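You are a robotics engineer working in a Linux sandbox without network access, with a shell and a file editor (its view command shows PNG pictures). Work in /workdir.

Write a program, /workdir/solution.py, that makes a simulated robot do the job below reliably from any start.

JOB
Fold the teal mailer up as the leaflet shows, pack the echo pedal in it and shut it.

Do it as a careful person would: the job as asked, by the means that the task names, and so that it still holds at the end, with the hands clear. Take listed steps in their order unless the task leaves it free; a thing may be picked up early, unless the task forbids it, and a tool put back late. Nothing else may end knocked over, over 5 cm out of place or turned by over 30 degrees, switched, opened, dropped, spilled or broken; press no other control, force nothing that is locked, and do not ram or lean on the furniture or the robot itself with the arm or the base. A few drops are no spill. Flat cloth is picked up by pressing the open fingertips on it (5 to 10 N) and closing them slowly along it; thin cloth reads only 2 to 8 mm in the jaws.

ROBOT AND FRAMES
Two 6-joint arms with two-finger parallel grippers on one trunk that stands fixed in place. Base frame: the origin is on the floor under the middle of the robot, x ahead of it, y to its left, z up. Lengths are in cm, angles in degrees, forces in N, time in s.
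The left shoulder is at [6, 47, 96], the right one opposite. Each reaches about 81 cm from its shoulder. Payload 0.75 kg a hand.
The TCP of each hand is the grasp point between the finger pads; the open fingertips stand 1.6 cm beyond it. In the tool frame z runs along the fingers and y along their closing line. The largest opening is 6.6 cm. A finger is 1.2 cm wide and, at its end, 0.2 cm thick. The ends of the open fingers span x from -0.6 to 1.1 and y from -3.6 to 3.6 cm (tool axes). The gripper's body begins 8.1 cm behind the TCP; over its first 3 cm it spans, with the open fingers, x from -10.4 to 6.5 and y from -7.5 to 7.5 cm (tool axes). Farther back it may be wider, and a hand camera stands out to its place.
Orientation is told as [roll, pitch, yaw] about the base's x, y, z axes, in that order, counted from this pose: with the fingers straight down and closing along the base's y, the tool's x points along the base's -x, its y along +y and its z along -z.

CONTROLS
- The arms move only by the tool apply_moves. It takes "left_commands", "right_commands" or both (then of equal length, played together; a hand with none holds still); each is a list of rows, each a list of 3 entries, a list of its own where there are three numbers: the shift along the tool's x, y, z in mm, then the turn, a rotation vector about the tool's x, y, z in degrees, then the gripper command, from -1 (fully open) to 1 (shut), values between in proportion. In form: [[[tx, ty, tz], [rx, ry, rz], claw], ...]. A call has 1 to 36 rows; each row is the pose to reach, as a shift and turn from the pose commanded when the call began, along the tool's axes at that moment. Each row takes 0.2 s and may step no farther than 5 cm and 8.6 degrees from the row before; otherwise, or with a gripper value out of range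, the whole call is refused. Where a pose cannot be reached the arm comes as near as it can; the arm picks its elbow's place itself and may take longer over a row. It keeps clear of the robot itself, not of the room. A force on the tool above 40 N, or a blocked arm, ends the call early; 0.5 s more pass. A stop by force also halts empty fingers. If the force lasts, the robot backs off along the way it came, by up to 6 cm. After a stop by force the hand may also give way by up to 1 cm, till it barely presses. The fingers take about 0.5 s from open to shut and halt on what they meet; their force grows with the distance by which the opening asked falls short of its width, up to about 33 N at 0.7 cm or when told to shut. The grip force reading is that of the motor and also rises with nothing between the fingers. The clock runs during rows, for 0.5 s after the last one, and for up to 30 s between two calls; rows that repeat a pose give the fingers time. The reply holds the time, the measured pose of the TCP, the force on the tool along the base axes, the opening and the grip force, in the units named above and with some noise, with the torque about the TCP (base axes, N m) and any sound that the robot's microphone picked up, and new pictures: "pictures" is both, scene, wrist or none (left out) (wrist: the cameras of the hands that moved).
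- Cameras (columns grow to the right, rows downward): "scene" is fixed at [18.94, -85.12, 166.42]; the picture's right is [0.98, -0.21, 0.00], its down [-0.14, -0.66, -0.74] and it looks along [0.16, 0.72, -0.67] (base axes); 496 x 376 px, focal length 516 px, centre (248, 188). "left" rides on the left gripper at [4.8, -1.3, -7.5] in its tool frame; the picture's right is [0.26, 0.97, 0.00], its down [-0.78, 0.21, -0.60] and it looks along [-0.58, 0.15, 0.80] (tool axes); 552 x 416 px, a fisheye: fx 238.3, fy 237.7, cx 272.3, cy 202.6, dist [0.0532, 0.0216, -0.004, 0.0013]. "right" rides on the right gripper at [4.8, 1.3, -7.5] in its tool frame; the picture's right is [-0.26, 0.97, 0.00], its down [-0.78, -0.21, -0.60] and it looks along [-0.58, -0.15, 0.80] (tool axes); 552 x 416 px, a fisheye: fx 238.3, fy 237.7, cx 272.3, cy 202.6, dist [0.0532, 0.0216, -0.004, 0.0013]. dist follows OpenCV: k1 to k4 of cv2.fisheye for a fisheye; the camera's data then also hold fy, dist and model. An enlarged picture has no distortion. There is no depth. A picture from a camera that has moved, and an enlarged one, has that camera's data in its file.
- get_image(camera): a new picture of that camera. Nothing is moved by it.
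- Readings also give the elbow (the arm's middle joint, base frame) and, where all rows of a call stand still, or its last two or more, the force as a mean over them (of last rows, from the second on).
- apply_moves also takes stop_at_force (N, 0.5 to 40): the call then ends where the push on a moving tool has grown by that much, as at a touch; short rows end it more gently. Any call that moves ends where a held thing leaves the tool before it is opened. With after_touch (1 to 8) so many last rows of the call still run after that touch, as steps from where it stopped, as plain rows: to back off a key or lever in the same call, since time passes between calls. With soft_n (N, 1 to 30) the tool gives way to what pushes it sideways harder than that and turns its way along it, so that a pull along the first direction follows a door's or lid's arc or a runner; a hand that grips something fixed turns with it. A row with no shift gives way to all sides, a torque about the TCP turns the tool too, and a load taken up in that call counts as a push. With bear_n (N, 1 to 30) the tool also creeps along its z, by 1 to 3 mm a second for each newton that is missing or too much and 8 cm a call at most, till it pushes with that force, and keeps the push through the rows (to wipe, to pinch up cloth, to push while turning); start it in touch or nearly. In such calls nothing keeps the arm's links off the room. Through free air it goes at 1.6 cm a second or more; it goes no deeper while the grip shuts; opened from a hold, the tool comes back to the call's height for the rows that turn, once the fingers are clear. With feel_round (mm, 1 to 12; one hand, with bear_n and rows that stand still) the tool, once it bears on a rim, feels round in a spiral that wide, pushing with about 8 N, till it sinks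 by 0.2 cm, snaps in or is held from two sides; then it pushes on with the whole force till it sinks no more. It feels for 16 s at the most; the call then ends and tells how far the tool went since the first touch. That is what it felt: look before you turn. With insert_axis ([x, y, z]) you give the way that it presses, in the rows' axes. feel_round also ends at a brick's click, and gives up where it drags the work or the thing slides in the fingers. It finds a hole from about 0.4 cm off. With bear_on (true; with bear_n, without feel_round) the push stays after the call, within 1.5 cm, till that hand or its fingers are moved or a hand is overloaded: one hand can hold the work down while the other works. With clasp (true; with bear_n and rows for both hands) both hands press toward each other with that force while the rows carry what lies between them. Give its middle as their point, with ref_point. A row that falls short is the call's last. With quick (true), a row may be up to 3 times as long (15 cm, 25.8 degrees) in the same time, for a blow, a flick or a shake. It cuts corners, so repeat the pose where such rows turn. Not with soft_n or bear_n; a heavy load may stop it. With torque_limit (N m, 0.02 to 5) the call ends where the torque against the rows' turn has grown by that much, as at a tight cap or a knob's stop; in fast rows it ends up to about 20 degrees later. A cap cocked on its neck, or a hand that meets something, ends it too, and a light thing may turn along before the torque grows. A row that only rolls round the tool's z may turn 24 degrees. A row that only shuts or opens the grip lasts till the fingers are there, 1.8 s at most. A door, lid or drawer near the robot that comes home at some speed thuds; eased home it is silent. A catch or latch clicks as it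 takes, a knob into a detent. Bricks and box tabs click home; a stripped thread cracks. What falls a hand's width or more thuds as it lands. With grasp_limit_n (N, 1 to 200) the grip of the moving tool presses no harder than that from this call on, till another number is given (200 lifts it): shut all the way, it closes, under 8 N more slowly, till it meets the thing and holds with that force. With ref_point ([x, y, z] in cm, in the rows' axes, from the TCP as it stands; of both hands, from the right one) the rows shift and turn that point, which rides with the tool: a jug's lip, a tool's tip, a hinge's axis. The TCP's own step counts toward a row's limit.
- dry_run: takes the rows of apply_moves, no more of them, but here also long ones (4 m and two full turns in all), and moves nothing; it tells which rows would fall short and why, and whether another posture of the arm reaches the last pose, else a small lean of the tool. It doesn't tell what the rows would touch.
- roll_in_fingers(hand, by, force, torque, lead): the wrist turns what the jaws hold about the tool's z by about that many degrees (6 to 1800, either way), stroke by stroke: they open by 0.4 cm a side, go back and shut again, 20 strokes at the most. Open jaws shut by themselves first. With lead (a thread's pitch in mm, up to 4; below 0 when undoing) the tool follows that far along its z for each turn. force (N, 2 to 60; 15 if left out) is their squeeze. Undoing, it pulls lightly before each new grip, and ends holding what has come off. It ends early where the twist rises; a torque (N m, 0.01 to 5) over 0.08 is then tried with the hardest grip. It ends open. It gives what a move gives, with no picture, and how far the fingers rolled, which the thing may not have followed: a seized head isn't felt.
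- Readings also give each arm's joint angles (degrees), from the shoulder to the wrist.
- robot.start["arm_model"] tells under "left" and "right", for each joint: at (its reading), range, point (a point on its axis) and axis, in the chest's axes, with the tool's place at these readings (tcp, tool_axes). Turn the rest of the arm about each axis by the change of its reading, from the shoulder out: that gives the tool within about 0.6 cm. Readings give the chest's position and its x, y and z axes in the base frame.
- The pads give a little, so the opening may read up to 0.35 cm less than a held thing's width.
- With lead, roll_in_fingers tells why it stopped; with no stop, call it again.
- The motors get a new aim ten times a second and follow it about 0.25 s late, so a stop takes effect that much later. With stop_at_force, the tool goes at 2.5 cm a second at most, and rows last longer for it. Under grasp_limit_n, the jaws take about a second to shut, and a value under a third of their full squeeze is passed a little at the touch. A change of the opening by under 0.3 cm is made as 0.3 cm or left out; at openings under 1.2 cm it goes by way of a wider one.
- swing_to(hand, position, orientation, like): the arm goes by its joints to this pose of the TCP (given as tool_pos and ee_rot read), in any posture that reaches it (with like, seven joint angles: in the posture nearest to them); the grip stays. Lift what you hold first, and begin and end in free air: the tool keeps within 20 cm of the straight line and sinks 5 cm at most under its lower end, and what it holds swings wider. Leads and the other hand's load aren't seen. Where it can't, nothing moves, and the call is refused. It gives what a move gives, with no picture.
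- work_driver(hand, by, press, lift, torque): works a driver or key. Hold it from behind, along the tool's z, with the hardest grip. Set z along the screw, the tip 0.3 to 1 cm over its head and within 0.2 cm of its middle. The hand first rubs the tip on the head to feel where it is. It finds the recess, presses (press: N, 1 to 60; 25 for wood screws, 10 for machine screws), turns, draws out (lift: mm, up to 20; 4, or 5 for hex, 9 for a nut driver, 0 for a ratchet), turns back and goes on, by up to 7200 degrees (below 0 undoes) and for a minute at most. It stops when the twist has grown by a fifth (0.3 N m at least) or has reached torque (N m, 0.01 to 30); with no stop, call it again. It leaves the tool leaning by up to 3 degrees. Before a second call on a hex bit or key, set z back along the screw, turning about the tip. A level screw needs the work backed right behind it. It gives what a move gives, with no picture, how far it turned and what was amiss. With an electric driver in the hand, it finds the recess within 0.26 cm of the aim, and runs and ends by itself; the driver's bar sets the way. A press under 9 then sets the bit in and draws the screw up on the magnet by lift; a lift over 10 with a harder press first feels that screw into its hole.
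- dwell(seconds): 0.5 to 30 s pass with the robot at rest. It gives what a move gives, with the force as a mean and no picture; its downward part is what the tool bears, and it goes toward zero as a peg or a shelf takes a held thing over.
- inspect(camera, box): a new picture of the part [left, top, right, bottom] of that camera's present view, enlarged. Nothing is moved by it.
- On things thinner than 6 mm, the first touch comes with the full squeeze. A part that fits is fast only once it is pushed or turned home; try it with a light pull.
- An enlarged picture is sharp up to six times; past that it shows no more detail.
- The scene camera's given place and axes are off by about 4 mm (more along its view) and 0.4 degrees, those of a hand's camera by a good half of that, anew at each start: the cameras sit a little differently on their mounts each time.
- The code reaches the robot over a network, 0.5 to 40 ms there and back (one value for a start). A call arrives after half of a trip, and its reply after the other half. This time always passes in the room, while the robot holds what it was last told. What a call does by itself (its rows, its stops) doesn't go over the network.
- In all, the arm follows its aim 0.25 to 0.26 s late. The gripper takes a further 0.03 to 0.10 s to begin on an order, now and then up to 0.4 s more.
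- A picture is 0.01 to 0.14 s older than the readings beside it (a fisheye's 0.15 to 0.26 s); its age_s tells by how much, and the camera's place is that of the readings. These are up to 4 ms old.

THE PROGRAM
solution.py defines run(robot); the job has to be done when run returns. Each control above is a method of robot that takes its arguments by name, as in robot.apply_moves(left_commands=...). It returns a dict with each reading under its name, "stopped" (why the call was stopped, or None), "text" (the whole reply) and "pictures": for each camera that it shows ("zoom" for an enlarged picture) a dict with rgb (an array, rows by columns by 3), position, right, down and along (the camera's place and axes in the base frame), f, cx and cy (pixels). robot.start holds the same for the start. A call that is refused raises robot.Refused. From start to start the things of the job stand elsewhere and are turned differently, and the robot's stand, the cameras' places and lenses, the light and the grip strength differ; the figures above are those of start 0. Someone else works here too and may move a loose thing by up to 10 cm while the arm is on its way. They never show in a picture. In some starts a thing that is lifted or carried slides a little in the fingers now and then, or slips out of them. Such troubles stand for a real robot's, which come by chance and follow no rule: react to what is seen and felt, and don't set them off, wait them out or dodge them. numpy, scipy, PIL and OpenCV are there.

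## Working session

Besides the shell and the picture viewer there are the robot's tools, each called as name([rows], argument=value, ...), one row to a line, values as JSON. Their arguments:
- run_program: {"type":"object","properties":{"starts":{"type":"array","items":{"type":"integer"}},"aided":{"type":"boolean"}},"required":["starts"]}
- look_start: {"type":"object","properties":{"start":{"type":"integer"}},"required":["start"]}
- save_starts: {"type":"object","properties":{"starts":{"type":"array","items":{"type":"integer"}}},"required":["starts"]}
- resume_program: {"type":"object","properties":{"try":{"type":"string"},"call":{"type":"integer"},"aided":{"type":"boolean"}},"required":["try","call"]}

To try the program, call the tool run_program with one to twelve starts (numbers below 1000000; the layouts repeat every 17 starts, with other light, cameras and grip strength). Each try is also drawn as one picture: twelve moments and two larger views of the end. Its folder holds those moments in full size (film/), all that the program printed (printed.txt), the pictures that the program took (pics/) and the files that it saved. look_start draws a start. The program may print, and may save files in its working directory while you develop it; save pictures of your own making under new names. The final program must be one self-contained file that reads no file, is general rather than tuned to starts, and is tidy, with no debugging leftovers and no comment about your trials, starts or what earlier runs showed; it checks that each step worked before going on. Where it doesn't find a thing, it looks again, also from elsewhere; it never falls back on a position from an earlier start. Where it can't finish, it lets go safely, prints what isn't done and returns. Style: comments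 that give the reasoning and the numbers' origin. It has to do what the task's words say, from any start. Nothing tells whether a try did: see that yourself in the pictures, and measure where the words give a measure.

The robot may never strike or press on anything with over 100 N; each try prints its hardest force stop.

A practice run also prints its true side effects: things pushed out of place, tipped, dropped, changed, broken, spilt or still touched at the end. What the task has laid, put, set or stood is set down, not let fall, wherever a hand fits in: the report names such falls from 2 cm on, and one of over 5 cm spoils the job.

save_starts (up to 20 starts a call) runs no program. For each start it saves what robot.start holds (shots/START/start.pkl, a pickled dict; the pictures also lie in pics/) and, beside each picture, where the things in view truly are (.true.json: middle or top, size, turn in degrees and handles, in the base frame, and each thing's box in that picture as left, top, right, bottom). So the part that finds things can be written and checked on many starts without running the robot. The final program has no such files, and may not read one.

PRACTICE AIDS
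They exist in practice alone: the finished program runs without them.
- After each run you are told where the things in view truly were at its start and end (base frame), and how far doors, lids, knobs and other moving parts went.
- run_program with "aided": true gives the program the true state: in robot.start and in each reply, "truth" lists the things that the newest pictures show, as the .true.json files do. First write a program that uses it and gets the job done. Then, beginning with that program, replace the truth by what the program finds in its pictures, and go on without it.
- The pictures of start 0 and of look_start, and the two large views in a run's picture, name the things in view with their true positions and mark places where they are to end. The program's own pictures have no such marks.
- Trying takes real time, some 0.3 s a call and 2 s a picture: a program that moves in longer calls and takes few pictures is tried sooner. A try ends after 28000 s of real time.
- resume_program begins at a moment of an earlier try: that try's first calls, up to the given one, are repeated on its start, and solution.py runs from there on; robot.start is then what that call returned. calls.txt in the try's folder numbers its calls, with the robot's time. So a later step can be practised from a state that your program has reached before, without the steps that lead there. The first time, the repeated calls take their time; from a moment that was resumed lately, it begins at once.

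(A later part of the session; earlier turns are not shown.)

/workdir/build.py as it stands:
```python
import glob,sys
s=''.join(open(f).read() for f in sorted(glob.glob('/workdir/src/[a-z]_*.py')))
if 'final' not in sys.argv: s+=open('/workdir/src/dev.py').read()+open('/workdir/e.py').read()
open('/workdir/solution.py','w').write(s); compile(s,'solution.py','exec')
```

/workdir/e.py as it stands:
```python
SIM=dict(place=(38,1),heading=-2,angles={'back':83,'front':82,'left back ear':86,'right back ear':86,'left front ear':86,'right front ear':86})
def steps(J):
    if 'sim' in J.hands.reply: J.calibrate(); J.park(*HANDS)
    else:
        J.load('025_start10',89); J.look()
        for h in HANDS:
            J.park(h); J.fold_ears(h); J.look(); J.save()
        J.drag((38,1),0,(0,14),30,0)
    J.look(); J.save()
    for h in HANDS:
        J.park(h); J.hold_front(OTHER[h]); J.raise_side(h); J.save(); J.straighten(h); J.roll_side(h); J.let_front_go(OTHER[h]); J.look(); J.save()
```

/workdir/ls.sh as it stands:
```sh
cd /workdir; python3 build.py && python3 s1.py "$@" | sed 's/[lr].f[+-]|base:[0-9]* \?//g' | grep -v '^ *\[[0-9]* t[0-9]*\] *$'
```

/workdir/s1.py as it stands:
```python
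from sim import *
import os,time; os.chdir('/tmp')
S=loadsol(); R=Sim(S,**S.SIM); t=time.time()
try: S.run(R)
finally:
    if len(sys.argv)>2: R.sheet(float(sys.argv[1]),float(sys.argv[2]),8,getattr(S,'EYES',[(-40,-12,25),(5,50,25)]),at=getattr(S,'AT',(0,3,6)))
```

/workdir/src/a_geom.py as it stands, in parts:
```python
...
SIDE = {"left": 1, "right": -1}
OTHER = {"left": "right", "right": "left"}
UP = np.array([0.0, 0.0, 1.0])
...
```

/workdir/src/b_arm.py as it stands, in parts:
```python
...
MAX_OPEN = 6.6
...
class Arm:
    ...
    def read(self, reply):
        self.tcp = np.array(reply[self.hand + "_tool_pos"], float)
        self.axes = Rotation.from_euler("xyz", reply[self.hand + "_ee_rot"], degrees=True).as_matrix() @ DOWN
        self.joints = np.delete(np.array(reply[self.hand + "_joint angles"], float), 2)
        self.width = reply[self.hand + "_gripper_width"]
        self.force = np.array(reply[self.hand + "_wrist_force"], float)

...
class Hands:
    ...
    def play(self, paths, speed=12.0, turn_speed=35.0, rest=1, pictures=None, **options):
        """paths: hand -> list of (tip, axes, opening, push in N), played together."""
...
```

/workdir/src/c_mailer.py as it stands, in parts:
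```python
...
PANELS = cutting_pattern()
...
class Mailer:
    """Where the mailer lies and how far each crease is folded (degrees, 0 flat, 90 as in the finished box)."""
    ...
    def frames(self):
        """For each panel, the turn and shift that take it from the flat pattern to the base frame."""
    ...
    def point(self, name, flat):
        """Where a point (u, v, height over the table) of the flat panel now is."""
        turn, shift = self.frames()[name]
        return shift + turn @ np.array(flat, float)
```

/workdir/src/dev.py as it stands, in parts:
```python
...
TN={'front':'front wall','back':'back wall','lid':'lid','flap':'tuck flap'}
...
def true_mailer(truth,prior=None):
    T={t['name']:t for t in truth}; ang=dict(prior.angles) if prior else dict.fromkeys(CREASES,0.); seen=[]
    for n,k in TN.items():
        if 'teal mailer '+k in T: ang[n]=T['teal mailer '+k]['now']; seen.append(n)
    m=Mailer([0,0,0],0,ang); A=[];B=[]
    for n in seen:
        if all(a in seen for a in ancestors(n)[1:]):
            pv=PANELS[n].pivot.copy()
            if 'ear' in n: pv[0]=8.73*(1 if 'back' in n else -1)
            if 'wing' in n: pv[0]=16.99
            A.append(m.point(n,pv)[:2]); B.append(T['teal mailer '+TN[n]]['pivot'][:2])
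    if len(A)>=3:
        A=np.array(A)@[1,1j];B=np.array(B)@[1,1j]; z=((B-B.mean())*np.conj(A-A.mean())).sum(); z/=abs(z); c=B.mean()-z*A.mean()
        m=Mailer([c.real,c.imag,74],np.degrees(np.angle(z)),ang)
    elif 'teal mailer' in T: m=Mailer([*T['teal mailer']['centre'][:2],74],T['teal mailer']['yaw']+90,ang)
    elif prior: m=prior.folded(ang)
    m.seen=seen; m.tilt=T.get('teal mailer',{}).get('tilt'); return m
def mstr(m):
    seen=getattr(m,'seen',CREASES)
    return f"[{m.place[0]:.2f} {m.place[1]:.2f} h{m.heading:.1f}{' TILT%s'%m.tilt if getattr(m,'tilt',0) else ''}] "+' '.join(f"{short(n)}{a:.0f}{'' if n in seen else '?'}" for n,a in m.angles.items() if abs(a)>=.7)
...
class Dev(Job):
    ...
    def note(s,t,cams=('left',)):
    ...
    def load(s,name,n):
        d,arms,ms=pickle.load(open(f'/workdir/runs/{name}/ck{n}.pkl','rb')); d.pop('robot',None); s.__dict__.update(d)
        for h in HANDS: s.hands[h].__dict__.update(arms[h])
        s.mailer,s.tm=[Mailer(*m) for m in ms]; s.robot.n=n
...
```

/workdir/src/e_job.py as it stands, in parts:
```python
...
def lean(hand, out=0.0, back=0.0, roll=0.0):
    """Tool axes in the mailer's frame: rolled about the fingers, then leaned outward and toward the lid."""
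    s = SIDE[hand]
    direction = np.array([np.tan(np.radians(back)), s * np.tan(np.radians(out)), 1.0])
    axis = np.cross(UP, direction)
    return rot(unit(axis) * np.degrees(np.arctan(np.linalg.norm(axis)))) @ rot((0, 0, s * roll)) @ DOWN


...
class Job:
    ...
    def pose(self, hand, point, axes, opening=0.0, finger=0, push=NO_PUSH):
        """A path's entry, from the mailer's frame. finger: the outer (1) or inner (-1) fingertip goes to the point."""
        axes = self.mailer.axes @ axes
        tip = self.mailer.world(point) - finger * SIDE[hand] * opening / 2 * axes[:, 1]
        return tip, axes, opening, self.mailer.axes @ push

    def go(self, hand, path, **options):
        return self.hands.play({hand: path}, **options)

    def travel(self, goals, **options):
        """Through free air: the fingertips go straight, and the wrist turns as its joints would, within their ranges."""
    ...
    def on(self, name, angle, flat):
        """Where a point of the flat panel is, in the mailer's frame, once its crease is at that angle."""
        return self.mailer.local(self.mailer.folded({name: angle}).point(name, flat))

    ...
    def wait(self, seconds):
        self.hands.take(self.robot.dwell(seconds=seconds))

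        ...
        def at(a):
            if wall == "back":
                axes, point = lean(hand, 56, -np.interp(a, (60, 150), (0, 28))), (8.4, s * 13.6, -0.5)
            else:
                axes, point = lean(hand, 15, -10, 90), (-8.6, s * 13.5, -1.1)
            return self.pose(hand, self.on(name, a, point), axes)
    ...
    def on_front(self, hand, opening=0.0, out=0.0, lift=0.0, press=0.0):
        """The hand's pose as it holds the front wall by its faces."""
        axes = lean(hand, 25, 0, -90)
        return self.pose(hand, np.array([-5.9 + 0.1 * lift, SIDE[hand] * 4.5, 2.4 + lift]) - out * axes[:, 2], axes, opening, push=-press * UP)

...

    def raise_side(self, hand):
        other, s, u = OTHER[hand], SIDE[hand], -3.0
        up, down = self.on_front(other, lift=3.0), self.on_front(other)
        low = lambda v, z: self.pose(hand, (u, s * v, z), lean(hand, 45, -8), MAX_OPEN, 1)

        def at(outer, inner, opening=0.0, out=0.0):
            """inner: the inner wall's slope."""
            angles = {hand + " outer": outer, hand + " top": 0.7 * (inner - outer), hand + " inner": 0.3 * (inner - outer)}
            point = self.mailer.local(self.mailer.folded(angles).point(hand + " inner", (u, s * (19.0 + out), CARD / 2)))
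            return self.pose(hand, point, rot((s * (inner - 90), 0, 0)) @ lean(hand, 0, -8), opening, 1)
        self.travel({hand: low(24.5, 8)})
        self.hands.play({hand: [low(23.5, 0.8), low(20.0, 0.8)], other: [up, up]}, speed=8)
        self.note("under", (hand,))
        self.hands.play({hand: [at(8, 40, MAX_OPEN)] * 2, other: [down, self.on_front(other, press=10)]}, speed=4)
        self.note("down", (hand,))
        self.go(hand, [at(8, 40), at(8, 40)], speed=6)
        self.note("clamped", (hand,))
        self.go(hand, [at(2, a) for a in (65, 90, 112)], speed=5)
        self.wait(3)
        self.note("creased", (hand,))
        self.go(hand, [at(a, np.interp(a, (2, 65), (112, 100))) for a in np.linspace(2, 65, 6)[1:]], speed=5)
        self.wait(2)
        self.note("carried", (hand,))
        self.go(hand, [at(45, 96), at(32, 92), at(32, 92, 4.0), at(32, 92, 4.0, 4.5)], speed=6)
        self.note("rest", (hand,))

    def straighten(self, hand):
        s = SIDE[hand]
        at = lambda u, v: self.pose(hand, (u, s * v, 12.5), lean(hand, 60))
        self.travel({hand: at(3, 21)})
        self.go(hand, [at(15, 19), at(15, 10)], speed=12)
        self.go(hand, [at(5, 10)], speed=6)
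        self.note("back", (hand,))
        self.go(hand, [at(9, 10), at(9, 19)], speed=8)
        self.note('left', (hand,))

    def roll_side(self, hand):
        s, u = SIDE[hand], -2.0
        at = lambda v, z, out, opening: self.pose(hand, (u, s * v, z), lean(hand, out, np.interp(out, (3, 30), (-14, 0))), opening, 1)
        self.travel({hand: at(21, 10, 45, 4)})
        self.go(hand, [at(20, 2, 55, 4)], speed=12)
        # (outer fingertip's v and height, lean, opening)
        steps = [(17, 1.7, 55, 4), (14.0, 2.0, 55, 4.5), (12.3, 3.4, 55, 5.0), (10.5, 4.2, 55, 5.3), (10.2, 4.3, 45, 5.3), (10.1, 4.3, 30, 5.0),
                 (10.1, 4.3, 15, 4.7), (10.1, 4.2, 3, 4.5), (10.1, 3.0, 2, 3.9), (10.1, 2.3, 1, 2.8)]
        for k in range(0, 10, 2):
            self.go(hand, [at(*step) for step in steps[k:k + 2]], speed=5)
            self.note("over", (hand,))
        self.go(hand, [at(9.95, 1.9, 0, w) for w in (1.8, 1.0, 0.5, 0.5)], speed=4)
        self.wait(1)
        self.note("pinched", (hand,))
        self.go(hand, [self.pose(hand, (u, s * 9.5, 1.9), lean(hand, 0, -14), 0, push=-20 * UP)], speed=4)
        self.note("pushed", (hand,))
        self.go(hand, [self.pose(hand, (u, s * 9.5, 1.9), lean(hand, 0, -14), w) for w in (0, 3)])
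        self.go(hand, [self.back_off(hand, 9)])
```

resume_program(try="025_start10", call=89, aided=true)

```text
start 10: the program ran to its end; ended at 441 s after 159 calls; force stops 0; side effects: none; picture: runs/027_start10/film.png
truly, at the start (base frame, cm): teal mailer middle [31.6, -4.0, 74.1], turned -71.0 degrees; echo pedal middle [60.5, -25.0, 76.1], turned 32.0 degrees; teal mailer inside top [32.0, -3.9, 74.3], turned -71.0 degrees; teal mailer left back ear middle [35.7, 10.2, 74.1], turned to 0.0 degrees (shut 90.0, open 0.0); teal mailer left outer wall middle [27.5, 7.9, 74.1], turned to -0.0 degrees (shut 90.0, open 0.0); teal mailer left wall top middle [26.5, 10.8, 74.1], turned to 0.0 degrees (shut 90.0, open 0.0); teal mailer left inner wall middle [25.5, 13.7, 74.1], turned to 0.0 degrees (shut 90.0, open 0.0); teal mailer left lid wing middle [44.4, 11.8, 74.1], turned to 0.0 degrees (shut 90.0, open 0.0); teal mailer back wall middle [39.8, -1.2, 74.1], turned to -0.0 degrees (shut 90.0, open 0.0); teal mailer lid middle [47.8, 1.6, 74.1], turned to -0.0 degrees (shut 90.0, open 0.0); teal mailer left front ear middle [19.6, 4.7, 74.1], turned to -0.0 degrees (shut 90.0, open 0.0); teal mailer right inner wall middle [37.7, -21.7, 74.1], turned to 0.0 degrees (shut 90.0, open 0.0); teal mailer right wall top middle [36.7, -18.8, 74.1], turned to 0.0 degrees (shut 90.0, open 0.0); teal mailer front wall middle [23.4, -6.8, 74.1], turned to 0.0 degrees (shut 90.0, open 0.0); teal mailer right outer wall middle [35.7, -15.9, 74.1], turned to -0.0 degrees (shut 90.0, open 0.0); teal mailer right front ear middle [27.5, -18.2, 74.1], turned to -0.0 degrees (shut 90.0, open 0.0)
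truly, at the end (base frame, cm): teal mailer middle [39.6, 2.5, 74.1], turned -90.0 degrees; echo pedal middle [60.5, -25.0, 76.1], turned 32.0 degrees; teal mailer inside top [40.0, 2.5, 74.3], turned -90.0 degrees; teal mailer right inner wall middle [39.6, -8.4, 80.3], turned to 72.2 degrees (shut 90.0, open 0.0); teal mailer right lid wing middle [46.7, -8.2, 85.5], turned to 1.4 degrees (shut 90.0, open 0.0); teal mailer left lid wing middle [46.6, 13.2, 85.5], turned to 1.3 degrees (shut 90.0, open 0.0); teal mailer right wall top middle [39.6, -10.8, 78.8], turned to 31.0 degrees (shut 90.0, open 0.0); teal mailer left front ear middle [33.5, 14.6, 76.8], turned to 1.6 degrees (shut 90.0, open 0.0); teal mailer left inner wall middle [39.6, 18.6, 77.4], turned to 32.3 degrees (shut 90.0, open 0.0); teal mailer right front ear middle [36.0, -7.1, 77.0], turned to 87.6 degrees (shut 90.0, open 0.0); teal mailer right outer wall middle [39.6, -9.1, 76.3], turned to 51.8 degrees (shut 90.0, open 0.0); teal mailer tuck flap middle [47.5, 2.5, 93.4], turned to -0.0 degrees (shut 90.0, open 0.0); teal mailer left back ear middle [43.2, 12.2, 77.1], turned to 84.3 degrees (shut 90.0, open 0.0); teal mailer right back ear middle [43.2, -7.1, 77.1], turned to 87.7 degrees (shut 90.0, open 0.0); teal mailer lid middle [46.7, 2.5, 85.3], turned to 1.0 degrees (shut 90.0, open 0.0); teal mailer left wall top middle [39.6, 18.0, 74.4], turned to 49.9 degrees (shut 90.0, open 0.0)
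truly, parts that move: teal mailer left back ear turns from 90 (shut) to 0 (open) degrees: 0 at the start, 0 to 146.5 on the way, 84.3 at the end; teal mailer left outer wall turns from 90 (shut) to 0 (open) degrees: -0 at the start, -0.1 to 2.5 on the way, 0.2 at the end; teal mailer left wall top turns from 90 (shut) to 0 (open) degrees: 0 at the start, 0 to 91.6 on the way, 49.9 at the end; teal mailer left inner wall turns from 90 (shut) to 0 (open) degrees: 0 at the start, 0 to 60.9 on the way, 32.3 at the end; teal mailer left lid wing turns from 90 (shut) to 0 (open) degrees: 0 at the start, 0 to 7 on the way, 1.3 at the end; teal mailer back wall turns from 90 (shut) to 0 (open) degrees: -0 at the start, -0 to 92.3 on the way, 83.6 at the end; teal mailer lid turns from 90 (shut) to 0 (open) degrees: -0 at the start, -0.4 to 4.7 on the way, 1 at the end; teal mailer left front ear turns from 90 (shut) to 0 (open) degrees: -0 at the start, -23.7 to 50.8 on the way, 1.6 at the end
93 sync [42.02 8.50 h-2.3] front144? back77? l.fe3 l.be3 r.fe-5 r.be-4
102 left back ear back72 l.be146
110 left front ear front84 l.be85 l[ 0.4 -0.4 1. ]F[-2 1 8]
118 sync [42.20 8.72 h-3.6] front84? back72? l.fe3 l.be85 r.W1 r.fe-5 r.be-4
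saved at call 118
127 right back ear r.be154
135 right front ear [42.7 8.8 h-2] front76 r.fe151 r.be89
143 sync [42.72 8.83 h-1.6] front74 back71? l.fe3 l.be85 r.W1 r.I1 r.fe88 r.be89
saved at call 143
152 sync [39.25 2.40 h-0.9] front74 back71? l.fe3 l.be84 r.I1 r.fe87 r.be89
saved at call 152
158 under [39.7 2.4 h-1] TILT11 front78
160 down front90 l.O2 l.W22 l.I13 l[ 0.  0.5 -0.5]F[ 0 2 -4]
162 clamped l.W37 l.I4 l[0.2 0.4 0.1]F[-4 5 4]
165 creased l.O0 l.W51 l.I61 l[ 0.2 -0.1 0.4]F[-2 2 1]
168 carried TILT7 l.O2 l.W78 l.I26 r.O7 l[ 0.4 2. -1.3]F[-1 15 -6] r[ 0.4 -0.3 0.7]F[-1 -9 19]
170 rest TILT2 l.O1 l.W41 l.I32 r.O2
saved at call 170
174 back [39.2 2.4 h0] TILT3 front92 back92 lid5 l.wg7
176 left front89 back84 lid1 l.wg2
180 over l.W86 l.I50 l[ 0.3 0.4 -0. ]F[0 5 1]
182 over l.O2 l.W92 l.I54
184 over l.O0 l.W50 l.I32
186 over
188 over
191 pinched
193 pushed l[-0.5 0.7 -1.3]F[ 1 -2 8]
200 sync [39.42 2.34 h-0.3] front89? back84? lid1 l.W50 l.I32 l.fe2 l.be84 l.wg2 r.O1 r.I1? r.fe87 r.be89
saved at call 200
206 under [39.7 2.5 h-0] TILT11 front79 back80
208 down front90 back78 r.O14 r.W8 r.I7 r[ 0.2 -0.3 -0.4]F[ 1 -1 -2]
210 clamped [39.5 2.3 h0] r.O17 r.W10 r.I12 r[-0.  0.5 0.5]F[ 2 7 -1]
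213 creased r.O12 r.W12 r.I89 r[ 0.2 -0.6 -0. ]F[ -5 -12  2]
216 carried r.O68 r.W0 r.I33 r[-0.1 -0.3 -0.5]F[ 3 5 -3]
218 rest r.O34 r.I50
saved at call 218
222 back TILT2 back92 lid5 r.wg8
224 left back84 lid1 r.wg2
228 over r.O78 r[ 0.2 -0.  0.4]F[-2 -4 6]
230 over r.O83 r.W4 r.I61 r.fe89
232 over r.O90 r.W7 r.I78
234 over r.W10 r.I109
236 over [39.6 2.6 h1] r.I136 r[0.2 0.2 0.4]F[4 5 1]
239 pinched r.W58 r.I121 r[0.3 0.3 0.7]F[5 6 4]
241 pushed r[0.3 0.1 0.7]F[ 4 5 25]
248 sync [39.60 2.46 h0.0] front90? back84? lid1 l.W50 l.I32 l.fe2 l.be84 l.wg1 r.O52 r.W31 r.I72 r.fe88 r.be88 r.wg1
saved at call 248
```

```bash
cd /workdir
python3 - <<'E'
s=open('src/e_job.py').read()
a=s.index('    def raise_side'); b=s.index('    def straighten')
s=s[:a]+'''    def raise_side(self, hand):
        other, s, u = OTHER[hand], SIDE[hand], -3.0
        up, down = self.on_front(other, lift=3.0), self.on_front(other)
        low = lambda v, z: self.pose(hand, (u, s * v, z), lean(hand, 45), MAX_OPEN, 1)
        behind = lambda a: self.pose(hand, self.on(hand + " outer", a, (u, s * 19.0, -0.1)), lean(hand, np.interp(a, (20, 75), (45, 30))), MAX_OPEN, 1)
        self.travel({hand: low(24.5, 8)})
        self.hands.play({hand: [low(23.5, 0.8), low(20.0, 0.8)], other: [up, up]}, speed=8)
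        self.note("under", (hand,))
        self.hands.play({hand: [behind(12), behind(20)], other: [down, self.on_front(other, press=10)]}, speed=4)
        self.go(hand, [behind(a) for a in np.linspace(30, 84, 6)], speed=6)
        self.wait(2)
        self.note("raised", (hand,))
        self.go(hand, [behind(60), behind(40), low(22, 9)], speed=8)
        self.note("rest", (hand,))

'''+s[b:]
s=s.replace("self.travel({hand: at(21, 10, 45, 4)})\n        self.go(hand, [at(20, 2, 55, 4)], speed=12)","self.travel({hand: at(23, 10, 45, 2)})\n        self.go(hand, [at(22, 2, 55, 2)], speed=12)")
s=s.replace("steps = [(17, 1.7, 55, 4), (14.0, 2.0, 55, 4.5), (12.3, 3.4, 55, 5.0)","steps = [(17, 1.7, 55, 2), (14.0, 2.0, 55, 3.2), (12.3, 3.4, 55, 4.5)")
s=s.replace('''        self.go(hand, [self.pose(hand, (u, s * 9.5, 1.9), lean(hand, 0, -14), 0, push=-20 * UP)], speed=4)
        self.note("pushed", (hand,))
''','').replace("for w in (0, 3)])","for w in (3,)])")
open('src/e_job.py','w').write(s)
d=open('src/dev.py').read()
d=d.replace("    m=Mailer([0,0,0],0,ang); A=[];B=[]\n","""    for par,kids in (('front',['left front ear','right front ear']),('back',['left back ear','right back ear']),('left outer',['left top']),('right outer',['right top']),('lid',['flap','left wing','right wing'])):
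        ks=[k for k in kids if k in seen]
        if par in seen or not ks or 'teal mailer' not in T or (par=='lid' and 'back' not in seen): continue
        b=T['teal mailer']; pv=PANELS[ks[0]].pivot.copy()
        if b['tilt']>1: continue
        if 'ear' in ks[0]: pv[0]=8.73*(1 if par=='back' else -1)
        if 'wing' in ks[0]: pv[0]=16.99
        t=T['teal mailer '+TN[ks[0]]]; flat=lambda a: Mailer([*b['centre'][:2],74],b['yaw']+90,{**ang,par:a})
        cost=lambda a: np.sum((flat(a).point(ks[0],pv)-t['pivot'])**2)+(0 if 'outer' in par or ks[0]=='flap' else 100*np.sum((flat(a).frames()[ks[0]][0]@PANELS[ks[0]].axis-t['axis'])**2))
        a=min(range(-30,175,8),key=cost); ang[par]=min(np.arange(a-5,a+5.1,1.),key=cost); seen.append(par)
    m=Mailer([0,0,0],0,ang); A=[];B=[]
""")
open('src/dev.py','w').write(d)
E
sh ls.sh | cut -c1-210; python3 - <<'E'
import pickle,solution as S
log=pickle.load(open('/workdir/runs/027_start10/log.pkl','rb'))
m=None
for n,a,r in log[:12]:
    if r.get('truth'): m=S.true_mailer(r['truth'],None); print(n,a.get('camera'),S.mstr(m),len(r['truth']))
E
```

```text
4 sync [38.00 1.00 h-2.0] front82 back83 l.fe86 l.be86 r.fe86 r.be86
   [7 t15] r.f+|front:27 r.f-|front:27
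9 under TILT12 front78 back75
12 raised front88 l.O80 l.W5 l.I4 l.fe88
13 rest l.O44 l.W1 l.I1
16 back TILT1 back92 lid8 l.be88 l.wg8
17 left back87 lid1 l.wg1
20 over l.O64
21 over [38.2 0.8 h-3] back85 l.O91 l.W30 l.I9 l.fe93 l.be92
22 over l.W66
23 over l.W99 l.I11
24 over l.W103 l.I48 l.fe89 l.be89
   [25 t53] l.f-|Linner:14 l.f+|Louter:15 base|Linner:5 Lfront_ear|Linner:4 Lback_ear|Linner:5 click left
26 pinched front86 l.O89 l.W97 l.I84 l[ 0.2 -0.3 0.4]F[-1 1 0]
30 sync [38.25 0.76 h-3.6] front86 back85 l.O89 l.W97 l.I82 l.fe89 l.be89 r.fe86 r.be86
   [33 t69] l.f-|front:27 l.f+|front:27
35 under [37.9 0.5 h-6] TILT12 front83 back84 l.W91 l.I88 r.O2
38 raised [38.2 0.7 h-4] front90 l.W93 l.I86 r.O80 r.W5 r.I4 r.fe89
39 rest r.O44 r.W1 r.I1
42 back back92 lid7 r.be88 r.wg8
43 left lid1 r.wg1
46 over back90 l.W94 l.I84 r.O64
47 over [38.4 0.9 h-3] front88 r.O91 r.W30 r.I9 r.fe90 r.be90
48 over r.W67
   [49 t104] r.dummy|flap:4 r.dummy~flap=-0.0
49 over [39.0 1.4 h1] TILT1 front86 lid6 r.O87 r.W95 r.I27
   [50 t106] r.dummy~lid=0.8
50 over [38.6 1.2 h-1] lid1 r.O88 r.W99 r.I55
   [51 t107] Rfront_ear|Rinner:6 Rback_ear|Rinner:5 r.f+|Rinner:15 r.f-|Router:15 click right
52 pinched r.I84 r[0. 0.4 0.3]F[-1 0 0]
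56 sync [38.55 1.11 h-1.7] front86 back89 l.O89 l.W95 l.I84 l.fe89 l.be89 r.O89 r.W96 r.I82 r.fe89 r.be89Traceback (most recent call last):
  File "<stdin>", line 5, in <module>
  File "/workdir/solution.py", line 808, in true_mailer
    A.append(m.point(n,pv)[:2]); B.append(T['teal mailer '+TN[n]]['pivot'][:2])
                                          ~^^^^^^^^^^^^^^^^^^^^^^
KeyError: 'teal mailer front wall'
```

```bash
cd /workdir; ls; wc -l src/*.py e.py sim.py tl.py
```

```text
build.py
cal.pkl
cal1.py
cal2.py
cal3.py
cal4.py
cal5.py
e.py
geo.py
ls.sh
m1.png
m2.png
pics
q1.py
runs
s1.py
s2.py
shots
sim.py
solution.py
src
start0
t1.py
t2.py
t3.py
t4.py
tl.py
   53 src/a_geom.py
  185 src/b_arm.py
  112 src/c_mailer.py
  196 src/d_see.py
  111 src/dev.py
  233 src/e_job.py
   24 src/kin0.py
   85 src/lib0.py
   44 src/model0.py
   11 e.py
  158 sim.py
   47 tl.py
 1259 total
```

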